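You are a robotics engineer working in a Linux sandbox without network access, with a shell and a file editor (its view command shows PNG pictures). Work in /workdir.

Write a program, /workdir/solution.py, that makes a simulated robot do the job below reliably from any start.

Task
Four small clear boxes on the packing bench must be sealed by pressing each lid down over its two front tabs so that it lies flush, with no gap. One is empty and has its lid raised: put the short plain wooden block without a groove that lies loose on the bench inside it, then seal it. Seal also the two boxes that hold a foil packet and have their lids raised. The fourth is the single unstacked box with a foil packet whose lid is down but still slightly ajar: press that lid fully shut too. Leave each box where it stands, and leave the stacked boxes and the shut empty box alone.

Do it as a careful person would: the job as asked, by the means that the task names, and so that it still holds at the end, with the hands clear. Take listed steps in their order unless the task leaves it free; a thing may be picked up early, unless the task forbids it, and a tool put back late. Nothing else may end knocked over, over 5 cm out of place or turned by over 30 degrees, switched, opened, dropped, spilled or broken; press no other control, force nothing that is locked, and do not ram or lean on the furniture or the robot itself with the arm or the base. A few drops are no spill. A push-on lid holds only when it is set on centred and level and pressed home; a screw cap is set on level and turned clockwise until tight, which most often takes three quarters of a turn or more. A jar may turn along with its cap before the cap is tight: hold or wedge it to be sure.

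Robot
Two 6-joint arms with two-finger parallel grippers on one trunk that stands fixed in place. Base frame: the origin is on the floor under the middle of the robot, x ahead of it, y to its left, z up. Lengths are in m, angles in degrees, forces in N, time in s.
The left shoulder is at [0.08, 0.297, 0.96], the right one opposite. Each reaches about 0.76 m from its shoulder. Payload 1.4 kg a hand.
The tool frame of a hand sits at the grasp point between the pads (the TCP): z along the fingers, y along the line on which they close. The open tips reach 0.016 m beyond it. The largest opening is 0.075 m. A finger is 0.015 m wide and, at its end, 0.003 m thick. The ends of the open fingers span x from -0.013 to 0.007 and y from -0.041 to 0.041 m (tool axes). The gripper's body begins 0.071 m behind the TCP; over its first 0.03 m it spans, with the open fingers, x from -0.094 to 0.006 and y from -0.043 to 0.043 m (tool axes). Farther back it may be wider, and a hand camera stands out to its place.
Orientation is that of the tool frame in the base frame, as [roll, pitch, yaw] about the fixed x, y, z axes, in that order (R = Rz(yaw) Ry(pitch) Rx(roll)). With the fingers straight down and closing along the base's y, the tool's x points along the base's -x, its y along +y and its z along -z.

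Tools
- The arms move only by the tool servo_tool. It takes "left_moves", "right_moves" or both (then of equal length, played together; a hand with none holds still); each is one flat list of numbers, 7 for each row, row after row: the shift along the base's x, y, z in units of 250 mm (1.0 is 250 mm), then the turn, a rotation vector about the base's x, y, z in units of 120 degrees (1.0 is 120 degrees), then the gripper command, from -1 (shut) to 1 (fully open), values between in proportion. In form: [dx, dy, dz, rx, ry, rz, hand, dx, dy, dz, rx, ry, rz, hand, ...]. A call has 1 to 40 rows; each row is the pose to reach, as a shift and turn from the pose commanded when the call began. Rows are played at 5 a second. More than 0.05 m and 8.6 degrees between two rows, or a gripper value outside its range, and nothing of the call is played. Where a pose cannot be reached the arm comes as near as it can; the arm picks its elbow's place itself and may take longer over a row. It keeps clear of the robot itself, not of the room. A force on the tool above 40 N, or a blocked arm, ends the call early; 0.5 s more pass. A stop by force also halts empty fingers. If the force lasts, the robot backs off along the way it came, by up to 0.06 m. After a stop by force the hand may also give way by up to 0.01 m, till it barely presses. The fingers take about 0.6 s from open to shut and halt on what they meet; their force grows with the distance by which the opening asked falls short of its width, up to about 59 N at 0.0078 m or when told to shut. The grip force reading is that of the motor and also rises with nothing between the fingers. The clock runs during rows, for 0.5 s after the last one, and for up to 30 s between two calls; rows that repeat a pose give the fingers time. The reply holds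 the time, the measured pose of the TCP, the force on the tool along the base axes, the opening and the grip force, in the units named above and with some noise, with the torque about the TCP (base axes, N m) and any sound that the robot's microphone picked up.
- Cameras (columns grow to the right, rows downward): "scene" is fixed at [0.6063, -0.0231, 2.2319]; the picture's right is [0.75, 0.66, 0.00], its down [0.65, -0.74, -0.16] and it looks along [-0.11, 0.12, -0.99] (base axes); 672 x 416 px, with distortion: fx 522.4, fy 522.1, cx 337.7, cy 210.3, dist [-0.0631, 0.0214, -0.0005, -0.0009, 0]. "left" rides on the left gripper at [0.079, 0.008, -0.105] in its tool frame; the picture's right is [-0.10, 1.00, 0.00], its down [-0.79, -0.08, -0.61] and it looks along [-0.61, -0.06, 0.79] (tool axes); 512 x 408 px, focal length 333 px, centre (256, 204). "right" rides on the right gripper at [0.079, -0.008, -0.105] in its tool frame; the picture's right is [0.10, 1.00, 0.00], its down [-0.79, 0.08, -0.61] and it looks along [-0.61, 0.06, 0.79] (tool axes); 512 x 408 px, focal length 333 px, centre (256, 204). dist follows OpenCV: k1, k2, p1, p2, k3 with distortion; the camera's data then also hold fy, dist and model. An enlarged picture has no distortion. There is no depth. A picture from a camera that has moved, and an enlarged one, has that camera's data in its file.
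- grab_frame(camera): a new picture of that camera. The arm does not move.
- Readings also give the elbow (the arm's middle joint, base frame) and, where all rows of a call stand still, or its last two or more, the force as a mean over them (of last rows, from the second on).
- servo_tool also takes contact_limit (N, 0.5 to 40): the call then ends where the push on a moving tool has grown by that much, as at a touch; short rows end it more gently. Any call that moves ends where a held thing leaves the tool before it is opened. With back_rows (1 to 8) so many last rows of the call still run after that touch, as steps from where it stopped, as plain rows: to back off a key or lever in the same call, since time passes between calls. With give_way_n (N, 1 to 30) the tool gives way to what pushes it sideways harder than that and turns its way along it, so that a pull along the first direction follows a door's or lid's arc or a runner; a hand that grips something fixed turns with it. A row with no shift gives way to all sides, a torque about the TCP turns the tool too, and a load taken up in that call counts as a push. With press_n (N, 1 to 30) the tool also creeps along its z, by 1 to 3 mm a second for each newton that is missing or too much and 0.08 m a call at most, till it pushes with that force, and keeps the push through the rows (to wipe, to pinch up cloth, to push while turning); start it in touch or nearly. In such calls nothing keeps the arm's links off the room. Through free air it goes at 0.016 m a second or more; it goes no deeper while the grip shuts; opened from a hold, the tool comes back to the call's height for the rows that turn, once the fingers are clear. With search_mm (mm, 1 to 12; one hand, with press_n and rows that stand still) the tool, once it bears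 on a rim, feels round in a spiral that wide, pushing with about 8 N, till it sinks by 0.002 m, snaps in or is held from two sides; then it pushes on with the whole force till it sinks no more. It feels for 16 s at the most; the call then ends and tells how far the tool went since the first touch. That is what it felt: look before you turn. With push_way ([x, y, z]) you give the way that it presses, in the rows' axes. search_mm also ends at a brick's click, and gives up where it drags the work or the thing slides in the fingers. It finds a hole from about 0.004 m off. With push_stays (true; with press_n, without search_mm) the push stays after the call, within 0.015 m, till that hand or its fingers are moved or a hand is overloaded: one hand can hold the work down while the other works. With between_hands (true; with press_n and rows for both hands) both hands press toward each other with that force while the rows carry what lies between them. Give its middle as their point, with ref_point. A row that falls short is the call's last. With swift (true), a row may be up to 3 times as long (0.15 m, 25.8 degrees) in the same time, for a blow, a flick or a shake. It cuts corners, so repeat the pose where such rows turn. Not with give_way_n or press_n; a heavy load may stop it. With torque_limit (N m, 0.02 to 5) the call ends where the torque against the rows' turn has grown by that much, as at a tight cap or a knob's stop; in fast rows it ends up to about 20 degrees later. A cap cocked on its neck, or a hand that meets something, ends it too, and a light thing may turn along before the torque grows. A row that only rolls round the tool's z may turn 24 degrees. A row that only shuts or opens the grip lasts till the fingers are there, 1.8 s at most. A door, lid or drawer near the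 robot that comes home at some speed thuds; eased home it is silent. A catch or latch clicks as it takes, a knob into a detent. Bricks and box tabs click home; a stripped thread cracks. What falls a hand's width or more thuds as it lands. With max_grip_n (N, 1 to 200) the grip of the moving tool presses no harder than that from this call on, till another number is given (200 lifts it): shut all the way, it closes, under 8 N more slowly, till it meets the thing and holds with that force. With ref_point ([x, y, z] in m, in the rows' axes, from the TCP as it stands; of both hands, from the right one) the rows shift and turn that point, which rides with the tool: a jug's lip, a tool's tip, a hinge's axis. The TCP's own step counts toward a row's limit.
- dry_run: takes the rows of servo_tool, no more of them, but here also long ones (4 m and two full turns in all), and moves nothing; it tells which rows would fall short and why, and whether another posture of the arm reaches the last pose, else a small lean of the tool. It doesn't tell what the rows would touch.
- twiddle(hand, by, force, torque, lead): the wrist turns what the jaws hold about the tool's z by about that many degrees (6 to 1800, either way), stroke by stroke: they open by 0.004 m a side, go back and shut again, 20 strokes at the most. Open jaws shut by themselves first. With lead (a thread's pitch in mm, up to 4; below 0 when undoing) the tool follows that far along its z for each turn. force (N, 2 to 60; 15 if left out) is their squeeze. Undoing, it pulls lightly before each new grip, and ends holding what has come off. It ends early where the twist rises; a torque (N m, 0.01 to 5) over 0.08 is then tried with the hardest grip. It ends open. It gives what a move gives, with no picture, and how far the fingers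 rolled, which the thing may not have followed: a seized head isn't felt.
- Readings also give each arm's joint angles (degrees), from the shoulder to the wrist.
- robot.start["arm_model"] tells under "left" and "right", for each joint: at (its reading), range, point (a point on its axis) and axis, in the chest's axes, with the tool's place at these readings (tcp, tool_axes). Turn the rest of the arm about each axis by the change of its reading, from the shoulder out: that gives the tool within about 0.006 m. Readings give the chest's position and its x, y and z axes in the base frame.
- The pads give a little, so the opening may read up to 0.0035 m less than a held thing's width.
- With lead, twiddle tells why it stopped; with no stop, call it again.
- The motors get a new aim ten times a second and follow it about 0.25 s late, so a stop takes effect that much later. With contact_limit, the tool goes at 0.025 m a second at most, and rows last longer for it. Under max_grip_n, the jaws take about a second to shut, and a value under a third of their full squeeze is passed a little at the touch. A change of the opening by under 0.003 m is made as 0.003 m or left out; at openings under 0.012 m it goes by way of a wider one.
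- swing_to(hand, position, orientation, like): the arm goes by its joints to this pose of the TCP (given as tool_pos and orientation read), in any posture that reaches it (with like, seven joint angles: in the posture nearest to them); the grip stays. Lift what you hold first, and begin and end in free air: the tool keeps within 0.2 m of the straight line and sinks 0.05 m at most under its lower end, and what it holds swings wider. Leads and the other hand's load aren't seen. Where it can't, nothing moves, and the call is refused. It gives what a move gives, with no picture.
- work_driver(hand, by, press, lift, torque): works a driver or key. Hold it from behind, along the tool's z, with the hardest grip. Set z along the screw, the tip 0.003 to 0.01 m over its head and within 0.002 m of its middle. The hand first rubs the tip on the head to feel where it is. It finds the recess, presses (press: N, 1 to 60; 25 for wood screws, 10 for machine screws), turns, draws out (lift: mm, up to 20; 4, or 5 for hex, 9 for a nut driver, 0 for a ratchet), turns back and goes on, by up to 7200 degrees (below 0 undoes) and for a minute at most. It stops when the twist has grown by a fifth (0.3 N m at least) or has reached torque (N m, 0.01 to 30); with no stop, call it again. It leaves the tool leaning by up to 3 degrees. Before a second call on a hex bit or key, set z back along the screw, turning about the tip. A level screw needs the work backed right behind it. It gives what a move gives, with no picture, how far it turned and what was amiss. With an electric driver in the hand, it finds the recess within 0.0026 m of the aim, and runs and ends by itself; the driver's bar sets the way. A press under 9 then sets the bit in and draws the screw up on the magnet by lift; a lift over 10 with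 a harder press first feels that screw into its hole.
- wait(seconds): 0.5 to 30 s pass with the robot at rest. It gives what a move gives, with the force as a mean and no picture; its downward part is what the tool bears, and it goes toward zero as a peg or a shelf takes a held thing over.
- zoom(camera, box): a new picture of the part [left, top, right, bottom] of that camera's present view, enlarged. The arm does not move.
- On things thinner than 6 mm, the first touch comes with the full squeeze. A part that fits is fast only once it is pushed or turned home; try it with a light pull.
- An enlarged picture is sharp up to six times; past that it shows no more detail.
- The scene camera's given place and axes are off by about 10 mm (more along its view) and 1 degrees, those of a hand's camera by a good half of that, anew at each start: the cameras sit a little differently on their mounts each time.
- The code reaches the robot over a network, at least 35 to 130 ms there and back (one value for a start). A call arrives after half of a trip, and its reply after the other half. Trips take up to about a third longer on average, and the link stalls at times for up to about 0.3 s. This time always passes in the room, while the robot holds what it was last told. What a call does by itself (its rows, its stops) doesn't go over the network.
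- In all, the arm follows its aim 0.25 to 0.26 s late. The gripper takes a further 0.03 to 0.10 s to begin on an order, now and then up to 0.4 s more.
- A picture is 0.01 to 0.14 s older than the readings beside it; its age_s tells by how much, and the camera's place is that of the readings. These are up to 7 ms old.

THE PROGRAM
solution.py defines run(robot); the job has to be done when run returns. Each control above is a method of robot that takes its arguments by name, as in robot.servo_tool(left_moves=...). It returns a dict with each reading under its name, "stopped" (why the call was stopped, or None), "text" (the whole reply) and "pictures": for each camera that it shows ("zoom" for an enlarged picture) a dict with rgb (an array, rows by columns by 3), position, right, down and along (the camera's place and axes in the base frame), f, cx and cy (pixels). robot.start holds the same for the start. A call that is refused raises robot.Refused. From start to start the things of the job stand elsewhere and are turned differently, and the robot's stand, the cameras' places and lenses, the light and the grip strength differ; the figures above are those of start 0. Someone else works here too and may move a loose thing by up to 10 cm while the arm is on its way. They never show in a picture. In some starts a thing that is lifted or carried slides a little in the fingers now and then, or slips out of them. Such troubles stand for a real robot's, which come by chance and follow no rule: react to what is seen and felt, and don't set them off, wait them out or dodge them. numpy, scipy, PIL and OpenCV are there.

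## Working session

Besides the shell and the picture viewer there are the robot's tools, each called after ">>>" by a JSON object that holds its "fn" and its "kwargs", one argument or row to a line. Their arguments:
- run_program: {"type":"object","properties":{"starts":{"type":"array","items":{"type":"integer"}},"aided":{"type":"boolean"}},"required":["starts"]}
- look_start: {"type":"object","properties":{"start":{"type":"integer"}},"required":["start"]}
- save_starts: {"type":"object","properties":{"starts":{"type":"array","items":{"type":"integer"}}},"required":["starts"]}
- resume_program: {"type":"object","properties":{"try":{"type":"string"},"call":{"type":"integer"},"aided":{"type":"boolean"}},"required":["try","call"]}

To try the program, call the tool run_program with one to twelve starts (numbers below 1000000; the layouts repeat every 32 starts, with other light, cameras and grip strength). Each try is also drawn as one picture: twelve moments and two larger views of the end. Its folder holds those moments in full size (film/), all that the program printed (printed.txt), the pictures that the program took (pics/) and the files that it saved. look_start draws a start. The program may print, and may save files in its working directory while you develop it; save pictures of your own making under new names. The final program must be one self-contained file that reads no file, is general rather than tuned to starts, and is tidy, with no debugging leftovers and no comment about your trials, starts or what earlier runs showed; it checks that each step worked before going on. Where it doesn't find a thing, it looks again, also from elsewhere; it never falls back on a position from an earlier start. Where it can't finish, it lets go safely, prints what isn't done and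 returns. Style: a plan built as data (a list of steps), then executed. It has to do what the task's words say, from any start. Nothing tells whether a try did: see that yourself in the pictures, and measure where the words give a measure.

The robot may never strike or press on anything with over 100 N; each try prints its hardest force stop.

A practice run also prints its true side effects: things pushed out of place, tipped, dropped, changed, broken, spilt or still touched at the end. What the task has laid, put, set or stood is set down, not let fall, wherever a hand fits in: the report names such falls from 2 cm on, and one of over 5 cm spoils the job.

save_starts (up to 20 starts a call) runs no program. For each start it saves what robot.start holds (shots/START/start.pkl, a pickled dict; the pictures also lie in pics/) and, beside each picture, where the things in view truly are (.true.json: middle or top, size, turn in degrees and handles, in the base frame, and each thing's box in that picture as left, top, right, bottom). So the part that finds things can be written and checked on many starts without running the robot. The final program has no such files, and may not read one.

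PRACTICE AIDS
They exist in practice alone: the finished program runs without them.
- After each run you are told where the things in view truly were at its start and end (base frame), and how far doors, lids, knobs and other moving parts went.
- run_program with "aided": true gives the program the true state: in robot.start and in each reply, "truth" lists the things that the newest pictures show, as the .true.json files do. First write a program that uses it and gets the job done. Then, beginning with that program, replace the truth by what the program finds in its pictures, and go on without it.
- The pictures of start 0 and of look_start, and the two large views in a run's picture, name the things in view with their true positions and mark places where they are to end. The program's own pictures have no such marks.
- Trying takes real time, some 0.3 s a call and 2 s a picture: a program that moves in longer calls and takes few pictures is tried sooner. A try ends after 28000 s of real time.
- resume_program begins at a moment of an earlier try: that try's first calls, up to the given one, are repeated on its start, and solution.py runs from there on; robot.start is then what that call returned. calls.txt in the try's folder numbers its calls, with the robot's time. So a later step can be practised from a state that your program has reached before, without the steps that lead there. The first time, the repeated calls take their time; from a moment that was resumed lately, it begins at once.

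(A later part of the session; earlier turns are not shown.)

>>> {"fn": "run_program", "kwargs": {
  "starts": [36,37,42,43,78,55],
  "aided": true
}}

```text
start 36: the program ran to its end; ended at 256 s after 146 calls; force stops 0; side effects: none; picture: runs/022_start36/film.png
truly, at the start (base frame, m): highest block of the red basin middle [0.433, -0.137, 0.771], turned -166.0 degrees; reserve clear box top [0.596, -0.099, 0.763], turned -52.0 degrees; reserve clear box lid middle [0.639, -0.066, 0.841], turned to 85.0 degrees (shut 0.0, open 175.0); top box of the fourth front stack from the left li middle [0.354, 0.27, 0.841], turned to 80.0 degrees (shut 0.0, open 175.0); top box of the third front stack from the left lid middle [0.475, 0.085, 0.841], turned to 80.0 degrees (shut 0.0, open 175.0); single packed box lid middle [0.759, 0.358, 0.801], turned to 3.8 degrees (shut 0.0, open 175.0); boxed foil packet middle [0.318, 0.242, 0.775], turned -52.0 degrees; top box of the fourth front stack from the left middle [0.314, 0.238, 0.773], turned -52.0 degrees; boxed foil packet middle [0.434, 0.053, 0.775], turned -52.0 degrees; top box of the third front stack from the left middle [0.435, 0.053, 0.773], turned -52.0 degrees; long foil scrap middle [0.327, 0.357, 0.761], its own corners [[0.3, 0.37, 0.76], [0.337, 0.329, 0.76], [0.354, 0.345, 0.76], [0.317, 0.385, 0.76]], 100% lying open; empty clear box lid middle [0.42, 0.411, 0.794], turned to 0.0 degrees (shut 0.0, open 175.0); teal flowered mat middle [0.51, 0.308, 0.762], its own corners [[0.39, 0.31, 0.762], [0.47, 0.197, 0.762], [0.626, 0.306, 0.762], [0.547, 0.419, 0.762]], 100% lying open; empty clear box middle [0.419, 0.411, 0.774], turned -143.0 degrees; blue flowered mat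 middle [0.602, 0.189, 0.762], its own corners [[0.483, 0.196, 0.762], [0.567, 0.078, 0.762], [0.718, 0.183, 0.762], [0.635, 0.301, 0.762]], 100% lying open; used foil sheet middle [0.246, 0.488, 0.777], its own corners [[0.171, 0.493, 0.771], [0.259, 0.409, 0.763], [0.313, 0.479, 0.785], [0.24, 0.569, 0.79]], 100% lying open
truly, at the end (base frame, m): highest block of the red basin middle [0.595, -0.096, 0.775], turned 129.0 degrees; reserve clear box top [0.596, -0.099, 0.763], turned -52.0 degrees; reserve clear box lid middle [0.595, -0.1, 0.794], turned to -0.0 degrees (shut 0.0, open 175.0); top box of the fourth front stack from the left li middle [0.314, 0.239, 0.794], turned to -0.0 degrees (shut 0.0, open 175.0); top box of the third front stack from the left lid middle [0.435, 0.054, 0.794], turned to -0.0 degrees (shut 0.0, open 175.0); single packed box lid middle [0.762, 0.37, 0.797], turned to -0.0 degrees (shut 0.0, open 175.0); used foil sheet middle [0.181, 0.652, 0.799], its own corners [[0.165, 0.6, 0.799], [0.236, 0.642, 0.805], [0.209, 0.71, 0.788], [0.101, 0.653, 0.796]], 96% lying open; used foil sheet middle [0.172, 0.538, 0.761], its own corners [[0.215, 0.627, 0.776], [0.084, 0.499, 0.737], [0.129, 0.449, 0.747], [0.26, 0.578, 0.788]], 100% lying open; used foil sheet middle [0.268, 0.549, 0.799], its own corners [[0.192, 0.514, 0.771], [0.325, 0.472, 0.803], [0.381, 0.568, 0.807], [0.178, 0.644, 0.814]], 90% lying open; used foil sheet middle [0.159, 0.702, 0.786], its own corners [[0.15, 0.646, 0.81], [0.221, 0.691, 0.797], [0.186, 0.784, 0.784], [0.071, 0.71, 0.787]], 92% lying open; used foil sheet middle [0.246, 0.488, 0.777], its own corners [[0.171, 0.493, 0.771], [0.259, 0.409, 0.763], [0.313, 0.479, 0.785], [0.24, 0.569, 0.79]],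 100% lying open; used foil sheet middle [0.3, 0.588, 0.813], its own corners [[0.205, 0.592, 0.805], [0.376, 0.535, 0.812], [0.406, 0.589, 0.816], [0.21, 0.653, 0.811]], 99% lying open; used foil sheet middle [0.092, 0.738, 0.782], its own corners [[0.1, 0.796, 0.77], [0.034, 0.736, 0.795], [0.081, 0.68, 0.781], [0.15, 0.741, 0.767]], 100% lying open; used foil sheet middle [0.043, 0.753, 0.788], its own corners [[-0.047, 0.754, 0.816], [0.07, 0.685, 0.77], [0.129, 0.756, 0.766], [0.017, 0.819, 0.775]], 89% lying open; long dark foil sheet across the heap's middle middle [0.323, 0.629, 0.819], its own corners [[0.204, 0.65, 0.816], [0.398, 0.548, 0.812], [0.452, 0.611, 0.816], [0.231, 0.711, 0.832]], 92% lying open; used foil sheet middle [0.372, 0.532, 0.821], its own corners [[0.34, 0.494, 0.824], [0.406, 0.52, 0.828], [0.41, 0.576, 0.83], [0.328, 0.538, 0.822]], 100% lying open
truly, parts that move: reserve clear box lid turns from 0 (shut) to 175 (open) degrees: 85 at the start, -0 to 85 on the way, -0 at the end; top box of the fourth front stack from the left li turns from 0 (shut) to 175 (open) degrees: 80 at the start, -0 to 80 on the way, -0 at the end; top box of the third front stack from the left lid turns from 0 (shut) to 175 (open) degrees: 80 at the start, -0 to 80 on the way, -0 at the end; single packed box lid turns from 0 (shut) to 175 (open) degrees: 3.8 at the start, -0 to 3.8 on the way, -0 at the end; empty clear box lid turns from 0 (shut) to 175 (open) degrees: 0 at the start, 0 to 0 on the way, 0 at the end; stacked clear box lid turns from 0 (shut) to 175 (open) degrees: -0 at the start, -0 to -0 on the way, -0 at the end; stacked clear box lid turns from 0 (shut) to 175 (open) degrees: -0 at the start, -0 to -0 on the way, -0 at the end; stacked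 clear box lid turns from 0 (shut) to 175 (open) degrees: -0 at the start, -0 to -0 on the way, -0 at the end
FAULT drop.4
could not put the block into the empty box: the block is not in the fingers
END {'E': (-0.0, 0), 'B': (-0.0, 0), 'A': (-0.0, 0), 'C': (-0.0, 14)}
real 283 cpu 48

start 37: the program ran to its end; ended at 222 s after 121 calls; force stops 0; side effects: none; picture: runs/022_start37/film.png
truly, at the start (base frame, m): highest block of the red basin middle [0.228, -0.191, 0.771], turned 71.0 degrees; reserve clear box top [0.369, -0.18, 0.763], turned -90.0 degrees; reserve clear box lid middle [0.423, -0.181, 0.841], turned to 85.0 degrees (shut 0.0, open 175.0); top box of the fourth front stack from the left li middle [0.411, 0.259, 0.841], turned to 80.0 degrees (shut 0.0, open 175.0); top box of the third front stack from the left lid middle [0.39, 0.039, 0.841], turned to 80.0 degrees (shut 0.0, open 175.0); single packed box lid middle [0.782, 0.074, 0.801], turned to 3.8 degrees (shut 0.0, open 175.0); boxed foil packet middle [0.338, 0.04, 0.775], turned -90.0 degrees; top box of the third front stack from the left middle [0.339, 0.04, 0.773], turned -90.0 degrees; reserve clear box middle [0.367, -0.18, 0.773], turned -90.0 degrees; boxed foil packet middle [0.365, 0.26, 0.775], turned -90.0 degrees; top box of the fourth front stack from the left middle [0.36, 0.26, 0.773], turned -90.0 degrees; square foil scrap middle [0.468, -0.153, 0.763], its own corners [[0.481, -0.136, 0.76], [0.448, -0.144, 0.76], [0.455, -0.172, 0.764], [0.488, -0.163, 0.765]], 100% lying open; loose foil packet middle [0.496, -0.088, 0.771], turned -1.0 degrees; half-round grooved block middle [0.58, -0.253, 0.9], turned 156.0 degrees; grooved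 block middle [0.593, -0.224, 0.869], turned -3.0 degrees; grooved block middle [0.535, -0.342, 0.883], turned -96.0 degrees
truly, at the end (base frame, m): highest block of the red basin middle [0.361, -0.177, 0.776], turned 86.0 degrees; reserve clear box top [0.369, -0.181, 0.763], turned -90.0 degrees; reserve clear box lid middle [0.368, -0.181, 0.794], turned to -0.0 degrees (shut 0.0, open 175.0); top box of the fourth front stack from the left li middle [0.361, 0.26, 0.794], turned to -0.0 degrees (shut 0.0, open 175.0); top box of the third front stack from the left lid middle [0.339, 0.04, 0.794], turned to -0.0 degrees (shut 0.0, open 175.0); single packed box lid middle [0.788, 0.075, 0.797], turned to -0.0 degrees (shut 0.0, open 175.0)
truly, parts that move: reserve clear box lid turns from 0 (shut) to 175 (open) degrees: 85 at the start, -0 to 85 on the way, -0 at the end; top box of the fourth front stack from the left li turns from 0 (shut) to 175 (open) degrees: 80 at the start, -0 to 80 on the way, -0 at the end; top box of the third front stack from the left lid turns from 0 (shut) to 175 (open) degrees: 80 at the start, -0 to 80 on the way, -0 at the end; single packed box lid turns from 0 (shut) to 175 (open) degrees: 3.8 at the start, -0 to 3.8 on the way, -0 at the end; empty clear box lid turns from 0 (shut) to 175 (open) degrees: 0 at the start, 0 to 0 on the way, 0 at the end; stacked clear box lid turns from 0 (shut) to 175 (open) degrees: -0 at the start, -0 to -0 on the way, -0 at the end; stacked clear box lid turns from 0 (shut) to 175 (open) degrees: -0 at the start, -0 to -0 on the way, -0 at the end; stacked clear box lid turns from 0 (shut) to 175 (open) degrees: -0 at the start, -0 to -0 on the way, -0 at the end
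FAULT drop.85
could not put the block into the empty box: the block is not in the fingers
END {'E': (-0.0, 0), 'B': (-0.0, 0), 'A': (-0.0, 0), 'C': (-0.0, 6)}
real 262 cpu 46

start 42: the program ran to its end; ended at 220 s after 121 calls; force stops 1, the hardest at 40 N; side effects: none; picture: runs/022_start42/film.png
truly, at the start (base frame, m): highest block of the red basin middle [0.474, -0.178, 0.771], turned -79.0 degrees; reserve clear box top [0.617, -0.094, 0.763], turned -49.0 degrees; reserve clear box lid middle [0.657, -0.058, 0.841], turned to 85.0 degrees (shut 0.0, open 175.0); top box of the fourth front stack from the left li middle [0.359, 0.265, 0.841], turned to 80.0 degrees (shut 0.0, open 175.0); top box of the third front stack from the left lid middle [0.487, 0.085, 0.841], turned to 80.0 degrees (shut 0.0, open 175.0); single packed box lid middle [0.76, 0.37, 0.801], turned to 3.8 degrees (shut 0.0, open 175.0); boxed foil packet middle [0.324, 0.235, 0.775], turned -49.0 degrees; top box of the fourth front stack from the left middle [0.32, 0.231, 0.773], turned -49.0 degrees; boxed foil packet middle [0.448, 0.051, 0.775], turned -49.0 degrees; long foil scrap middle [0.328, 0.351, 0.761], its own corners [[0.3, 0.362, 0.76], [0.339, 0.323, 0.76], [0.355, 0.339, 0.76], [0.316, 0.378, 0.76]], 100% lying open; top box of the third front stack from the left middle [0.449, 0.052, 0.773], turned -49.0 degrees; empty clear box lid middle [0.418, 0.408, 0.794], turned to 0.0 degrees (shut 0.0, open 175.0); teal flowered mat middle [0.512, 0.309, 0.762], its own corners [[0.393, 0.307, 0.762], [0.478, 0.197, 0.762], [0.629, 0.312, 0.762], [0.545, 0.422, 0.762]], 100% lying open; empty clear box middle [0.418, 0.409, 0.774], turned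 -140.0 degrees; used foil sheet middle [0.241, 0.478, 0.777], its own corners [[0.166, 0.48, 0.771], [0.258, 0.399, 0.763], [0.309, 0.472, 0.785], [0.232, 0.559, 0.79]], 100% lying open; blue flowered mat middle [0.61, 0.195, 0.762], its own corners [[0.491, 0.197, 0.762], [0.579, 0.082, 0.762], [0.726, 0.193, 0.762], [0.638, 0.308, 0.762]], 100% lying open
truly, at the end (base frame, m): highest block of the red basin middle [0.618, -0.09, 0.775], turned -49.0 degrees; reserve clear box top [0.617, -0.094, 0.763], turned -49.0 degrees; reserve clear box lid middle [0.616, -0.094, 0.794], turned to -0.0 degrees (shut 0.0, open 175.0); top box of the fourth front stack from the left li middle [0.32, 0.232, 0.794], turned to -0.0 degrees (shut 0.0, open 175.0); top box of the third front stack from the left lid middle [0.449, 0.052, 0.794], turned to -0.0 degrees (shut 0.0, open 175.0); single packed box lid middle [0.766, 0.38, 0.797], turned to -0.0 degrees (shut 0.0, open 175.0); used foil sheet middle [0.169, 0.639, 0.799], its own corners [[0.156, 0.586, 0.799], [0.225, 0.632, 0.805], [0.195, 0.698, 0.788], [0.089, 0.637, 0.796]], 96% lying open; used foil sheet middle [0.166, 0.525, 0.761], its own corners [[0.204, 0.615, 0.776], [0.079, 0.482, 0.737], [0.126, 0.434, 0.747], [0.251, 0.568, 0.788]], 100% lying open; used foil sheet middle [0.145, 0.688, 0.786], its own corners [[0.138, 0.632, 0.81], [0.208, 0.68, 0.797], [0.169, 0.771, 0.784], [0.057, 0.692, 0.787]], 92% lying open; used foil sheet middle [0.26, 0.54, 0.799], its own corners [[0.186, 0.501, 0.771], [0.321, 0.466, 0.803], [0.373, 0.564, 0.807], [0.167, 0.63, 0.814]], 90% lying open; used foil sheet middle [0.077, 0.721, 0.782], its own corners [[0.082, 0.779, 0.77], [0.019, 0.717, 0.795], [0.069, 0.663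, 0.781], [0.135, 0.726, 0.767]], 100% lying open; used foil sheet middle [0.028, 0.734, 0.788], its own corners [[-0.063, 0.731, 0.816], [0.057, 0.667, 0.77], [0.113, 0.741, 0.766], [-0.001, 0.799, 0.775]], 89% lying open; used foil sheet middle [0.291, 0.58, 0.813], its own corners [[0.196, 0.58, 0.805], [0.369, 0.531, 0.812], [0.397, 0.585, 0.816], [0.198, 0.641, 0.811]], 99% lying open; used foil sheet middle [0.241, 0.478, 0.777], its own corners [[0.166, 0.48, 0.771], [0.258, 0.399, 0.763], [0.309, 0.472, 0.785], [0.232, 0.559, 0.79]], 100% lying open; long dark foil sheet across the heap's middle middle [0.312, 0.622, 0.819], its own corners [[0.192, 0.638, 0.816], [0.39, 0.544, 0.812], [0.442, 0.609, 0.816], [0.217, 0.7, 0.832]], 92% lying open; used foil sheet middle [0.117, 0.788, 0.789], its own corners [[0.036, 0.768, 0.788], [0.198, 0.78, 0.778], [0.197, 0.808, 0.787], [0.036, 0.797, 0.78]], 91% lying open
truly, parts that move: reserve clear box lid turns from 0 (shut) to 175 (open) degrees: 85 at the start, -0 to 85 on the way, -0 at the end; top box of the fourth front stack from the left li turns from 0 (shut) to 175 (open) degrees: 80 at the start, -0 to 80 on the way, -0 at the end; top box of the third front stack from the left lid turns from 0 (shut) to 175 (open) degrees: 80 at the start, -0 to 80 on the way, -0 at the end; single packed box lid turns from 0 (shut) to 175 (open) degrees: 3.8 at the start, -0 to 3.8 on the way, -0 at the end; empty clear box lid turns from 0 (shut) to 175 (open) degrees: 0 at the start, 0 to 0 on the way, 0 at the end; stacked clear box lid turns from 0 (shut) to 175 (open) degrees: -0 at the start, -0 to -0 on the way, -0 at the end; stacked clear box lid turns from 0 (shut) to 175 (open) degrees: -0 at the start,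 -0 to -0 on the way, -0 at the end; stacked clear box lid turns from 0 (shut) to 175 (open) degrees: -0 at the start, -0 to -0 on the way, -0 at the end
FAULT block
the left arm did not finish its move (stopped in row 4 (left hand): the force on the tool passed its limit at 40 N (the readings are from after the stop); the commanded pose is now the measured one)
END {'E': (-0.0, 0), 'B': (-0.0, 0), 'A': (-0.0, 0), 'C': (-0.0, 12)}
real 226 cpu 37

start 43: the program ran to its end; ended at 398 s after 234 calls; force stops 0; side effects: none; picture: runs/022_start43/film.png
truly, at the start (base frame, m): highest block of the red basin middle [0.52, -0.271, 0.771], turned -46.0 degrees; reserve clear box top [0.617, -0.118, 0.763], turned -51.0 degrees; reserve clear box lid middle [0.659, -0.084, 0.841], turned to 85.0 degrees (shut 0.0, open 175.0); top box of the fourth front stack from the left li middle [0.37, 0.248, 0.841], turned to 80.0 degrees (shut 0.0, open 175.0); top box of the third front stack from the left lid middle [0.493, 0.065, 0.841], turned to 80.0 degrees (shut 0.0, open 175.0); single packed box lid middle [0.774, 0.341, 0.801], turned to 3.8 degrees (shut 0.0, open 175.0); boxed foil packet middle [0.334, 0.219, 0.775], turned -51.0 degrees; top box of the fourth front stack from the left middle [0.33, 0.216, 0.773], turned -51.0 degrees; long foil scrap middle [0.341, 0.335, 0.761], its own corners [[0.314, 0.347, 0.76], [0.352, 0.307, 0.76], [0.369, 0.323, 0.76], [0.331, 0.363, 0.76]], 100% lying open; boxed foil packet middle [0.453, 0.032, 0.775], turned -51.0 degrees; top box of the third front stack from the left middle [0.453, 0.033, 0.773], turned -51.0 degrees; empty clear box lid middle [0.434, 0.39, 0.794], turned to 0.0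 degrees (shut 0.0, open 175.0); empty clear box middle [0.433, 0.39, 0.774], turned -142.0 degrees; teal flowered mat middle [0.525, 0.288, 0.762], its own corners [[0.406, 0.289, 0.762], [0.487, 0.177, 0.762], [0.642, 0.288, 0.762], [0.56, 0.4, 0.762]], 100% lying open; used foil sheet middle [0.259, 0.465, 0.777], its own corners [[0.184, 0.469, 0.771], [0.273, 0.386, 0.763], [0.326, 0.457, 0.785], [0.251, 0.546, 0.79]], 100% lying open; used foil sheet middle [0.384, 0.51, 0.821], its own corners [[0.353, 0.472, 0.824], [0.418, 0.499, 0.828], [0.422, 0.555, 0.83], [0.34, 0.516, 0.822]], 100% lying open
truly, at the end (base frame, m): highest block of the red basin middle [0.613, -0.112, 0.775], turned -50.0 degrees; reserve clear box top [0.617, -0.118, 0.763], turned -51.0 degrees; reserve clear box lid middle [0.616, -0.118, 0.794], turned to -0.0 degrees (shut 0.0, open 175.0); top box of the fourth front stack from the left li middle [0.33, 0.217, 0.794], turned to -0.0 degrees (shut 0.0, open 175.0); top box of the third front stack from the left lid middle [0.454, 0.034, 0.794], turned to -0.0 degrees (shut 0.0, open 175.0); single packed box lid middle [0.774, 0.341, 0.801], turned to 3.8 degrees (shut 0.0, open 175.0); used foil sheet middle [0.192, 0.628, 0.799], its own corners [[0.177, 0.575, 0.799], [0.247, 0.619, 0.805], [0.219, 0.687, 0.788], [0.111, 0.628, 0.796]], 96% lying open; used foil sheet middle [0.184, 0.514, 0.761], its own corners [[0.226, 0.604, 0.776], [0.097, 0.474, 0.737], [0.142, 0.425, 0.747], [0.271, 0.555, 0.788]], 100% lying open; used foil sheet middle [0.28, 0.526, 0.799], its own corners [[0.204, 0.49, 0.771], [0.338, 0.45, 0.803], [0.393, 0.547, 0.807], [0.189, 0.62, 0.814]], 90% lying open; used foil sheet middle [0.259, 0.465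, 0.777], its own corners [[0.184, 0.469, 0.771], [0.273, 0.386, 0.763], [0.326, 0.457, 0.785], [0.251, 0.546, 0.79]], 100% lying open; used foil sheet middle [0.312, 0.566, 0.813], its own corners [[0.217, 0.568, 0.805], [0.388, 0.514, 0.812], [0.418, 0.568, 0.816], [0.221, 0.63, 0.811]], 99% lying open; used foil sheet middle [0.169, 0.677, 0.786], its own corners [[0.161, 0.622, 0.81], [0.232, 0.668, 0.797], [0.195, 0.76, 0.784], [0.081, 0.685, 0.787]], 92% lying open; used foil sheet middle [0.102, 0.713, 0.782], its own corners [[0.109, 0.771, 0.77], [0.044, 0.71, 0.795], [0.092, 0.655, 0.781], [0.16, 0.716, 0.767]], 100% lying open; long dark foil sheet across the heap's middle middle [0.334, 0.607, 0.819], its own corners [[0.215, 0.626, 0.816], [0.41, 0.526, 0.812], [0.463, 0.59, 0.816], [0.241, 0.687, 0.832]], 92% lying open; used foil sheet middle [0.053, 0.728, 0.788], its own corners [[-0.038, 0.727, 0.816], [0.08, 0.659, 0.77], [0.138, 0.732, 0.766], [0.026, 0.793, 0.775]], 89% lying open; used foil sheet middle [0.384, 0.51, 0.821], its own corners [[0.353, 0.472, 0.824], [0.418, 0.499, 0.828], [0.422, 0.555, 0.83], [0.34, 0.516, 0.822]], 100% lying open
truly, parts that move: reserve clear box lid turns from 0 (shut) to 175 (open) degrees: 85 at the start, -0 to 85 on the way, -0 at the end; top box of the fourth front stack from the left li turns from 0 (shut) to 175 (open) degrees: 80 at the start, -0 to 80 on the way, -0 at the end; top box of the third front stack from the left lid turns from 0 (shut) to 175 (open) degrees: 80 at the start, -0 to 80 on the way, -0 at the end; single packed box lid turns from 0 (shut) to 175 (open) degrees: 3.8 at the start, 3.8 to 3.8 on the way, 3.8 at the end; empty clear box lid turns from 0 (shut) to 175 (open) degrees: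 0 at the start, 0 to 0 on the way, 0 at the end; stacked clear box lid turns from 0 (shut) to 175 (open) degrees: -0 at the start, -0 to -0 on the way, -0 at the end; stacked clear box lid turns from 0 (shut) to 175 (open) degrees: -0 at the start, -0 to -0 on the way, -0 at the end; stacked clear box lid turns from 0 (shut) to 175 (open) degrees: -0 at the start, -0 to -0 on the way, -0 at the end
FAULT boxes
could not put the block into the empty box: the block is not where it was
could not press home the lid of the ajar box: the lid is still raised
could not press home the lid of the ajar box: the lid is still raised
could not press home the lid of the ajar box: the lid is still raised
could not press home the lid of the ajar box: the lid is still raised
could not press home the lid of the ajar box: the lid is still raised
NOT DONE: press home the lid of the ajar box
END {'E': (-0.0, 0), 'B': (-0.0, 0), 'A': (-0.0, 0), 'C': (3.8, 0)}
real 424 cpu 95

start 78: the program ran to its end; ended at 246 s after 126 calls; force stops 0; side effects: none; picture: runs/022_start78/film.png
truly, at the start (base frame, m): highest block of the red basin middle [0.229, -0.111, 0.771], turned 74.0 degrees; reserve clear box top [0.382, -0.048, 0.763], turned -88.0 degrees; reserve clear box lid middle [0.436, -0.046, 0.841], turned to 85.0 degrees (shut 0.0, open 175.0); top box of the fourth front stack from the left li middle [0.409, 0.393, 0.841], turned to 80.0 degrees (shut 0.0, open 175.0); top box of the third front stack from the left lid middle [0.395, 0.173, 0.841], turned to 80.0 degrees (shut 0.0, open 175.0); single packed box lid middle [0.786, 0.221, 0.801], turned to 3.8 degrees (shut 0.0, open 175.0); boxed foil packet middle [0.343, 0.171, 0.775], turned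 -88.0 degrees; top box of the third front stack from the left middle [0.344, 0.171, 0.773], turned -88.0 degrees; reserve clear box middle [0.38, -0.048, 0.773], turned -88.0 degrees; boxed foil packet middle [0.363, 0.392, 0.775], turned -88.0 degrees; top box of the fourth front stack from the left middle [0.358, 0.392, 0.773], turned -88.0 degrees; square foil scrap middle [0.48, -0.017, 0.763], its own corners [[0.492, 0.001, 0.76], [0.46, -0.009, 0.76], [0.468, -0.036, 0.764], [0.5, -0.026, 0.765]], 100% lying open; grooved block middle [0.553, -0.204, 0.883], turned -94.0 degrees; loose foil packet middle [0.505, 0.049, 0.771], turned 1.0 degrees; half-round grooved block middle [0.557, -0.209, 0.9], turned -100.0 degrees; half-round grooved block middle [0.596, -0.112, 0.9], turned 158.0 degrees
truly, at the end (base frame, m): highest block of the red basin middle [0.394, -0.051, 0.775], turned 93.0 degrees; reserve clear box top [0.382, -0.048, 0.763], turned -88.0 degrees; reserve clear box lid middle [0.381, -0.048, 0.794], turned to -0.0 degrees (shut 0.0, open 175.0); top box of the fourth front stack from the left li middle [0.358, 0.392, 0.794], turned to -0.0 degrees (shut 0.0, open 175.0); top box of the third front stack from the left lid middle [0.344, 0.171, 0.794], turned to -0.0 degrees (shut 0.0, open 175.0); single packed box lid middle [0.791, 0.219, 0.797], turned to -0.0 degrees (shut 0.0, open 175.0); boxed foil packet middle [0.363, 0.392, 0.775], turned -88.0 degrees; top box of the fourth front stack from the left middle [0.358, 0.392, 0.773], turned -88.0 degrees
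truly, parts that move: reserve clear box lid turns from 0 (shut) to 175 (open) degrees: 85 at the start, -0 to 85 on the way, -0 at the end; top box of the fourth front stack from the left li turns from 0 (shut) to 175 (open) degrees: 80 at the start, -0 to 80 on the way, -0 at the end; top box of the third front stack from the left lid turns from 0 (shut) to 175 (open) degrees: 80 at the start, -0 to 80 on the way, -0 at the end; single packed box lid turns from 0 (shut) to 175 (open) degrees: 3.8 at the start, -0 to 3.8 on the way, -0 at the end; empty clear box lid turns from 0 (shut) to 175 (open) degrees: 0 at the start, 0 to 0 on the way, 0 at the end; stacked clear box lid turns from 0 (shut) to 175 (open) degrees: -0 at the start, -0 to -0 on the way, -0 at the end; stacked clear box lid turns from 0 (shut) to 175 (open) degrees: -0 at the start, -0 to -0 on the way, -0 at the end; stacked clear box lid turns from 0 (shut) to 175 (open) degrees: -0 at the start, -0 to -0 on the way, -0 at the end
FAULT deck
could not put the block into the empty box: the right arm did not finish its move (out of reach)
END {'E': (-0.0, 0), 'B': (-0.0, 0), 'A': (-0.0, 0), 'C': (-0.0, 5)}
real 275 cpu 50

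start 55: the program ran to its end; ended at 335 s after 175 calls; force stops 0; side effects: none; picture: runs/022_start55/film.png
truly, at the start (base frame, m): highest block of the red basin middle [0.297, -0.11, 0.771], turned -172.0 degrees; reserve clear box top [0.412, -0.062, 0.763], turned -88.0 degrees; reserve clear box lid middle [0.466, -0.061, 0.841], turned to 85.0 degrees (shut 0.0, open 175.0); top box of the fourth front stack from the left li middle [0.436, 0.379, 0.841], turned to 80.0 degrees (shut 0.0, open 175.0); top box of the third front stack from the left lid middle [0.424, 0.158, 0.841], turned to 80.0 degrees (shut 0.0, open 175.0); single packed box lid middle [0.814, 0.208, 0.801], turned to 3.8 degrees (shut 0.0, open 175.0); boxed foil packet middle [0.372, 0.156, 0.775], turned -88.0 degrees; top box of the third front stack from the left middle [0.373, 0.156, 0.773], turned -88.0 degrees; reserve clear box middle [0.41, -0.062, 0.773], turned -88.0 degrees; boxed foil packet middle [0.39, 0.377, 0.775], turned -88.0 degrees; top box of the fourth front stack from the left middle [0.385, 0.377, 0.773], turned -88.0 degrees; square foil scrap middle [0.51, -0.031, 0.763], its own corners [[0.522, -0.013, 0.76], [0.489, -0.023, 0.76], [0.498, -0.05, 0.764], [0.53, -0.04, 0.765]], 100% lying open; loose foil packet middle [0.535, 0.035, 0.771], turned 1.0 degrees; long foil scrap middle [0.466, 0.465, 0.761], its own corners [[0.452, 0.491, 0.76], [0.458, 0.436, 0.76], [0.48, 0.439, 0.76], [0.475, 0.493, 0.76]], 100% lying open; blue flowered mat middle [0.588, 0.167, 0.762], its own corners [[0.497, 0.242, 0.762], [0.493, 0.098, 0.762], [0.677, 0.092, 0.762], [0.681, 0.237, 0.762]], 100% lying open; teal flowered mat middle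 [0.584, 0.317, 0.762], its own corners [[0.49, 0.389, 0.762], [0.486, 0.251, 0.762], [0.677, 0.245, 0.762], [0.68, 0.384, 0.762]], 100% lying open
truly, at the end (base frame, m): highest block of the red basin middle [0.424, -0.073, 0.775], turned -89.0 degrees; reserve clear box top [0.412, -0.062, 0.763], turned -88.0 degrees; reserve clear box lid middle [0.41, -0.062, 0.794], turned to -0.0 degrees (shut 0.0, open 175.0); top box of the fourth front stack from the left li middle [0.386, 0.377, 0.794], turned to -0.0 degrees (shut 0.0, open 175.0); top box of the third front stack from the left lid middle [0.373, 0.157, 0.794], turned to -0.0 degrees (shut 0.0, open 175.0); single packed box lid middle [0.816, 0.209, 0.797], turned to -0.0 degrees (shut 0.0, open 175.0)
truly, parts that move: reserve clear box lid turns from 0 (shut) to 175 (open) degrees: 85 at the start, -0 to 85 on the way, -0 at the end; top box of the fourth front stack from the left li turns from 0 (shut) to 175 (open) degrees: 80 at the start, -0 to 80 on the way, -0 at the end; top box of the third front stack from the left lid turns from 0 (shut) to 175 (open) degrees: 80 at the start, -0 to 80 on the way, -0 at the end; single packed box lid turns from 0 (shut) to 175 (open) degrees: 3.8 at the start, -0 to 3.8 on the way, -0 at the end; empty clear box lid turns from 0 (shut) to 175 (open) degrees: 0 at the start, 0 to 0 on the way, 0 at the end; stacked clear box lid turns from 0 (shut) to 175 (open) degrees: -0 at the start, -0 to -0 on the way, -0 at the end; stacked clear box lid turns from 0 (shut) to 175 (open) degrees: -0 at the start, -0 to -0 on the way, -0 at the end; stacked clear box lid turns from 0 (shut) to 175 (open) degrees: -0 at the start, -0 to -0 on the way, -0 at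 the end
FAULT late
could not put the block into the empty box: the box does not seem to be where it was
could not lower the lid of the first open box: the box does not seem to be where it was
could not lower the lid of the second open box: the box does not seem to be where it was
could not press home the lid of the ajar box: the box does not seem to be where it was
END {'E': (-0.0, 0), 'B': (-0.0, 1), 'A': (-0.0, 0), 'C': (-0.0, 2)}
real 353 cpu 71
```

```bash
cd /workdir && cat runs/022_start43/log.txt | cut -c1-220 | head -150; ls runs/022_start43; wc -l src/*.py
```

```text
  9.0 box ? [0.415 0.377 0.787] 126.0 3.8 0.88 False 0.00
  9.0 box B [0.432 0.026 0.782] 38.4 79.3 0.87 True 0.01
  9.0 box E [ 0.587 -0.13   0.762] 38.5 89.0 0.86 False 0.00
  9.0 box A [0.313 0.208 0.786] 38.4 79.6 0.83 True 0.03
  9.0 box C [0.751 0.327 0.787] 33.0 3.8 0.75 True 0.00
  9.0 box ? [0.836 0.537 0.787] 6.0 3.8 0.45 True 0.71
  9.0 box ? [0.094 0.474 0.787] 33.0 3.8 0.42 False 0.45
  9.0 blocks [([-27, -6, -1], -0.4, 0.1)]
  9.0 >> done: look over the bench
 21.6 fit ? tint -0.005 0.11 d [11 -5 -7] [ 1.3  2.2 13.3] lid 87.2 dist 0.30 dep 67
 21.6 fit ? tint 0.002 0.20 d [73 47  3] [-1.2 -2.4 10.5] lid 3.8 dist 0.30 dep 67
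 27.6 fit ? tint -0.003 0.31 d [93 63  7] [ 0.3 -1.4 11.9] lid 84.4 dist 0.29 dep 80
 27.6   insp right err (array([  5, -50,   0]), -3.2, 85.0) dq [-1.2 -0.1  1.1  1.3  0.   2.2] [  8 -32   3] mount [-8  0  8]
 27.6 blocks [([5, 6, 3], 0.0, 0.2)]
 33.3 blocks []
 33.3 >> could not put the block into the empty box: the block is not where it was
 40.5 box ? [0.415 0.377 0.787] 126.0 3.8 0.88 False 0.00
 40.5 box B [0.433 0.026 0.784] 38.4 79.2 0.88 True 0.01
 40.5 box E [ 0.593 -0.121  0.803] 38.5 87.4 0.84 False 0.00
 40.5 box A [0.314 0.208 0.788] 38.4 79.7 0.83 True 0.03
 40.5 box C [0.751 0.327 0.787] 33.0 3.8 0.75 True 0.00
 40.5 box ? [0.836 0.537 0.787] 6.0 3.8 0.45 True 0.71
 40.5 box ? [0.091 0.476 0.787] 33.0 3.8 0.44 False 0.46
 40.5 blocks [([-27, -6, -1], -0.4, 0.1)]
 54.9 fit E tint 0.000 0.36 d [ 27 -42   1] [ 0.   0.8 -3.2] lid 83.8 dist 0.31 dep 67
 54.9   insp right err (array([-20, -46,   1]), -1.1, 85.0) dq [ 0.  -0.1  0.8  1.  -0.1  0.8] [-14 -46   0] mount [-8  0  8]
 54.9 blocks []
 63.6 blocks [([-23, -46, 0], -1.1, 0.4)]
 68.4 blocks [([-22, -46, -1], -1.6, 0.2)]
 71.1   edge right [ 0.493 -0.312  0.804] off [-1  0  0] [-0.1  0.2 -0.1] tilt 0 lag [-0.4  0.7 -0.5 -0.1 -0.1 -0.2] F [-6.1, 1.4, 0.3]
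 72.2   edge right [ 0.496 -0.315  0.79 ] off [ 0 -1  1] [-0.1  0.3 -0.1] tilt 0 lag [-0.3  0.6 -0.1 -0.6 -0.2 -0.2] F [-8.2, 0.2, 0.7]
 73.4   edge right [ 0.498 -0.317  0.78 ] off [ 3  0 -1] [ 0.1 -0.5 -0.2] tilt 0 lag [-0.2  0.4  0.   0.  -0.1 -0.3] F [1.6, -0.1, 0.7]
 73.4 refit (array([ 0,  0, -2]), np.float64(0.16))
 76.4    MOVED K [-2  1 40] z 0.811
 76.4 refit (array([-2,  1, -1]), np.float64(0.23))
 76.4 held [ 2 -1 11] change [ 2 -1  1] [-0.   0.7  0. ] misfit 0.2 w 0.0242
 80.0    MOVED K [ 75 129  17] z 0.828
 80.0 refit (array([0, 0, 0]), np.float64(0.22))
 80.0 held [ 2 -1 11] change [0 0 0] [ 0.   0.4 -0. ] misfit 0.2 w 0.0242
 81.8    MOVED K [23 19 -5] z 0.823
 81.8   edge right [ 0.594 -0.167  0.832] off [-1 -1 -1] [ 0.2 -0.2  0.1] tilt 25 lag [ 0.3  1.2 -1.7  1.2  0.4  0.6] F [-11.8, -3.6, -0.3]
 81.8 shift [3 7 0]
 81.8 refit (array([0, 0, 1]), np.float64(0.21))
 81.8 held [ 2 -1 10] change [ 0  0 -1] [0.  0.6 0. ] misfit 0.2 w 0.0242
 83.5    MOVED K [  1   8 -11] z 0.812
 83.5   edge right [ 0.592 -0.16   0.818] off [3 1 4] [-0.2  0.1 -0.4] tilt 25 lag [ 0.2  0.6  0.4 -0.4  0.1  0.2] F [1.8, 0.5, 1.1]
 84.7    MOVED K [ -3  -1 -21] z 0.791
 84.7   edge right [ 0.592 -0.16   0.802] off [-1  0 -1] [-0.3  0.2 -0.2] tilt 25 lag [ 0.1  0.7  0.2 -0.5 -0.3  0.1] F [-5.9, -2.0, 0.7]
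 85.9    MOVED K [ 1  1 -9] z 0.782
 85.9   edge right [ 0.592 -0.16   0.79 ] off [1 0 1] [-0.1 -0.1 -0.2] tilt 25 lag [ 0.1  0.8  0.2 -0.5 -0.5 -0.1] F [-1.1, -0.3, 1.9]
 87.5    MOVED K [ 4  4 -7] z 0.775
 89.9    MOVED K [-6 -2  0] z 0.775
 94.1 fit E tint -0.004 0.49 d [ 1 -5  0] [0.6 1.8 0.6] lid 84.4 dist 0.31 dep 68
 94.1   insp right err (array([-21, -43,   1]), -0.5, 85.0) dq [-0.8 -0.1  0.5  0.7 -0.1 -0.3] [-20 -37  -2] mount [-8  0  8]
 94.1 blocks [([-21, -43, -3], -1.3, 0.1)]
 94.1 >> done: put the block into the empty box
101.4 shift [5 3 0]
103.1   edge right [ 0.659 -0.097  0.918] off [ 0 -2  0] [ 0.8 -2.7 -0.1] tilt 42 lag [ 0.3  0.9 -0.1 -0.2  0.1  0.1] F [-3.4, -2.5, 0.6]
104.7   edge right [ 0.659 -0.097  0.888] off [ 0  1 -2] [-0.1 -0.2  0.1] tilt 42 lag [ 0.2  1.3 -1.3  0.9  0.   0.2] F [-5.7, -3.2, 0.1]
109.3    LID E 85.0 -> 3.8
115.0 fit E tint 0.061 0.37 d [-3 -6 -1] [-0.   0.5 -0.2] lid 3.8 dist 0.31 dep 68
115.0   insp right err (array([-21, -42,   0]), -0.6, 3.8) dq [-0.9 -0.1  0.5  0.7 -0.2 -0.5] [-20 -35  -2] mount [-8  0  8]
115.0 >> done: lower the lid of the empty box
121.4 shift [4 0 0]
123.1   edge right [ 0.58  -0.17   0.836] off [ 0 -2 -1] [-0.3 -0.2 -0.2] tilt 8 lag [ 0.2  1.2 -1.7  1.2  0.2  0.1] F [7.4, 0.0, 0.0]
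124.3   edge right [ 0.58  -0.17   0.823] off [ 0 -1  0] [-0.3  0.3 -0.2] tilt 8 lag [ 0.2  0.7 -0.7  0.3 -0.1 -0.1] F [1.0, 0.4, 1.1]
125.5   edge right [ 0.58  -0.17   0.813] off [1 0 3] [-0.2 -0.1  0. ] tilt 8 lag [ 0.2  0.3  0.9 -0.8 -0.3 -0. ] F [6.2, 1.3, 2.4]
127.5    LID E 3.2 -> -0.0
127.5    HEARD click STOP None
127.5   push tip [ 582 -172  795] q [ 13.3  71.2  31.2  69.   90.1 103.2] lag [ 0.1  0.   0.8 -0.1  0.   0.1] F [6.7, 0.7, 3.4] [-0.0, 80.0, 80.0, 3.8]
128.7 BELIEF MOVED B
128.7 >> done: press home the lid of the empty box
143.0 fit B tint -0.002 0.06 d [44 65  7] [2.5 0.3 1. ] lid 78.1 dist 0.30 dep 67
143.0 fit B tint 0.004 0.21 d [ 88 -34   4] [  0.2  -3.9 -12.3] lid 3.8 dist 0.30 dep 67
147.2 fit B tint -0.007 0.09 d [-55  34  -7] [ 1.5  2.6 -3.4] lid 77.1 dist 0.29 dep 81
147.2 fit B tint 0.008 0.19 d [ 78 -38   5] [ -0.1  -6.7 -12.6] lid 3.8 dist 0.29 dep 81
152.2 fit B tint 0.002 0.18 d [ 86 -18   3] [ -0.5   2.5 -10.3] lid 80.7 dist 0.29 dep 67
152.2   insp left err (array([ 1, 10,  3]), 1.8, 80.0) dq [-0.3  0.1 -0.6 -0.7  1.7  0.8] [-11  10  -5] mount [  3 -10   0]
158.8 shift [10  0  0]
160.5   edge left [0.518 0.1   0.924] off [ 7 -2 -1] [-1.1 -2.8  0.2] tilt 5 lag [-0.2  0.1  0.5  2.6 -0.2 -0.1] F [-8.0, 2.3, -3.1]
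161.9   edge left [0.518 0.1   0.894] off [-11   3  -4] [0.8 2.9 0.2] tilt 5 lag [-0.2  0.1 -0.4  0.4 -0.  -0.4] F [6.8, -1.4, 1.7]
165.9    LID B 80.0 -> 3.8
169.7 fit B tint 0.070 0.31 d [ -2 -20   5] [-0.6 -3.4 -1.6] lid 3.8 dist 0.29 dep 67
169.7   insp left err (array([9, 6, 4]), 1.4, 3.8) dq [-1.1  0.2 -0.6 -0.6  2.   1.3] [-13  11  -7] mount [  3 -10   1]
169.7 >> done: lower the lid of the first open box
175.0 shift [-3  4  0]
176.8   edge left [0.442 0.027 0.84 ] off [-1  1 -6] [0.3 0.7 0. ] tilt 0 lag [ 0.1  0.1  0.1 -0.2  0.1  0.1] F [2.6, -0.6, 0.4]
177.7   edge left [0.442 0.027 0.827] off [2 0 4] [-0.1 -0.1  0.1] tilt 0 lag [ 0.2 -0.   1.1 -1.   0.1  0. ] F [2.2, -1.4, -0.6]
178.9   edge left [0.442 0.027 0.817] off [-1  0 -1] [-0.  -0.1  0. ] tilt 0 lag [ 0.1  0.3  0.3 -0.4  0.1 -0.1] F [1.9, -1.4, 1.8]
180.9    LID B 3.8 -> -0.0
180.9    HEARD click STOP None
180.9   push tip [439  30 795] q [ 31.6  52.5  65.8  63.7  88.  101.6] lag [ 0.2  0.1  0.4 -0.3  0.   0.1] F [1.2, -0.9, -0.1] [-0.0, -0.0, 80.0, 3.8]
182.1 BELIEF MOVED A
182.1 >> done: press home the lid of the first open box
188.5 fit A tint 0.001 0.21 d [92  1  3] [-0.4 -2.8 -9.9] lid 79.6 dist 0.29 dep 67
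188.5   insp left err (array([ 3, 12,  1]), 1.1, 80.0) dq [-1.1  0.1  0.   0.   1.6  1.4] [-6  8 -4] mount [  3 -10   1]
193.7 shift [-2  1  0]
195.3   edge left [0.388 0.276 0.923] off [0 0 1] [ 0.1  0.1 -0.1] tilt 0 lag [-0.4  0.7  0.3 -0.3 -0.2  0. ] F [-0.3, -0.3, 1.5]
196.9   edge left [0.388 0.276 0.893] off [0 1 0] [ 0.1 -0.   0. ] tilt 0 lag [-0.3  0.6  0.4 -0.3 -0.4  0.1] F [-0.9, -0.2, 1.8]
201.1    LID A 80.0 -> 3.8
206.4 fit A tint 0.068 0.32 d [ 3  2 -2] [ 0.4 -1.4  0.1] lid 3.8 dist 0.29 dep 65
206.4   insp left err (array([ 3, 13,  0]), 1.2, 3.8) dq [-1.1  0.1  0.3  0.2  1.4  1.5] [-4  8 -3] mount [  3 -10   1]
206.4 >> done: lower the lid of the second open box
215.6 shift [-4  2  0]
217.1   edge left [0.314 0.215 0.836] off [0 1 1] [-0.2 -0.2  0.1] tilt 0 lag [ 0.3  0.9 -0.2 -0.   0.2  0.1] F [0.1, 0.9, 1.2]
218.3   edge left [0.314 0.215 0.823] off [ 1 -1  0] [-0.2 -0.1 -0. ] tilt 0 lag [ 0.2  0.9 -0.2  0.2  0.3  0.1] F [-0.9, 1.2, 1.2]
219.5   edge left [0.314 0.215 0.813] off [-1  0  0] [0.4 0.2 0.2] tilt 0 lag [ 0.1  0.8  0.  -0.2  0.  -0.2] F [0.7, 0.1, 1.9]
221.3    LID A 3.7 -> -0.0
221.3    HEARD click STOP None
221.3   push tip [312 216 793] q [ 24.2  21.  120.2  38.6  88.7 -22.4] lag [ 0.1  0.4 -0.2  0.9  0.2  0. ] F [-0.9, 0.4, 0.7] [-0.0, -0.0, -0.0, 3.8]
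222.5 BELIEF MOVED C
222.5 >> done: press home the lid of the second open box
228.1 fit C tint -0.014 0.09 d [ 31 -35   2] [ 0.9 -1.2 -7.9] lid 3.8 dist 0.33 dep 66
228.1 fit C tint -0.016 0.24 d [ 41 -42 -16] [ 0.2  0.6 -8. ] lid 58.0 dist 0.33 dep 66
228.1   insp left err (array([-48, -30, -18]), 2.6, 3.8) dq [-0.8  0.1  0.2  0.2  1.5  1.8] [-4  9 -3] mount [  3 -10   1]
235.9 shift [-14   2   0]
237.7   edge left [0.735 0.332 0.904] off [1 2 0] [ 0.  -0.3 -0.2] tilt 42 lag [ 0.1  1.2 -1.3  1.  -0.1  0.1] F [2.0, 0.4, 1.3]
239.1   edge left [0.735 0.332 0.874] off [-2  0 -6] [-0.1  0.9 -0.2] tilt 42 lag [ 0.2  0.6 -0.9  0.2  0.1  0.4] F [5.0, 1.1, 0.0]
247.7 fit C tint -0.016 0.12 d [17 15 -3] [-0.3  0.3  0.5] lid 3.8 dist 0.36 dep 63
247.7 fit C tint -0.020 0.29 d [ -3  21 -13] [-0.5  0.1  0.1] lid 55.7 dist 0.36 dep 63
247.7   insp left err (array([-60, -23, -31]), 2.3, 3.8) dq [-0.2  0.1  0.4  0.2  1.6  2.2] [-1  8 -3] mount [  3 -10   1]
247.7 >> could not press home the lid of the ajar box: the lid is still raised
256.7 box ? [0.415 0.377 0.787] 126.0 3.8 0.88 False 0.00
256.7 box B [0.43  0.024 0.787] 39.0 3.8 0.85 True 0.00
256.7 box E [ 0.589 -0.128  0.787] 39.0 3.8 0.83 True 0.00
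256.7 box A [0.309 0.208 0.787] 39.0 3.8 0.79 True 0.00
256.7 box C [0.751 0.327 0.787] 33.0 3.8 0.76 True 0.00
256.7 box ? [0.091 0.522 0.787] 141.0 3.8 0.43 False 0.45
256.7 box ? [0.854 0.506 0.796] -141.8 82.7 0.39 True 0.67
256.7 blocks []
267.1 fit C tint -0.020 0.23 d [-45 -15   1] [0.1 0.1 2.1] lid 65.0 dist 0.33 dep 67
267.1   insp left err (array([-67, -27,  -3]), 0.8, 3.8) dq [-0.3  0.2  0.3 -0.   1.5  1.8] [-3 11 -2] mount [  3 -10   1]
272.6 shift [-5  0  0]
274.4   edge left [0.733 0.34  0.921] off [-1  0 -6] [-0.2 -0.4 -0. ] tilt 40 lag [ 0.3  1.  -1.2  0.6  0.4 -0.1] F [-1.7, 0.8, 0.4]
275.7   edge left [0.733 0.34  0.891] off [ 1 -1  2] [ 0.1 -0.2  0. ] tilt 40 lag [ 0.2  1.1 -1.1  0.6  0.3 -0.1] F [1.8, 0.8, 1.8]
284.4 fit C tint -0.009 0.09 d [11  9 -3] [ 0.2 -0.3  0.5] lid 3.8 dist 0.32 dep 71
284.4 fit C tint -0.019 0.22 d [1 4 1] [0.1 0.  0.1] lid 61.5 dist 0.32 dep 71
284.4   insp left err (array([-70, -27,  -2]), 0.9, 3.8) dq [-0.2  0.2  0.3  0.   1.5  1.9] [-3 11 -2] mount [  3 -10   1]
284.4 >> could not press home the lid of the ajar box: the lid is still raised
292.5 box ? [0.415 0.377 0.787] 126.0 3.8 0.88 False 0.00
292.5 box B [0.43  0.024 0.787] 39.0 3.8 0.85 True 0.00
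292.5 box E [ 0.589 -0.128  0.787] 39.0 3.8 0.83 True 0.00
292.5 box A [0.309 0.208 0.787] 39.0 3.8 0.79 True 0.00
292.5 box C [0.751 0.327 0.787] 33.0 3.8 0.76 True 0.00
292.5 box ? [0.091 0.522 0.787] 141.0 3.8 0.43 False 0.46
292.5 box ? [0.854 0.505 0.797] -141.8 82.6 0.38 True 0.67
292.5 blocks []
303.1 fit C tint -0.020 0.23 d [-44 -13  -1] [-0.2  0.1  1.8] lid 64.6 dist 0.33 dep 67
303.1   insp left err (array([-66, -27,  -4]), 0.6, 3.8) dq [-0.2  0.3  0.3 -0.1  1.4  1.6] [-3 13 -2] mount [  3 -10   1]
308.4 shift [-5 -1  0]
calls.txt
data.pkl
film
film.png
log.txt
pics
printed.txt
solution.py
   64 src/p0_head.py
  194 src/p1_vision.py
  273 src/p2_things.py
  314 src/p3_arm.py
  164 src/p4_plan.py
  355 src/p5_job.py
 1364 total
```

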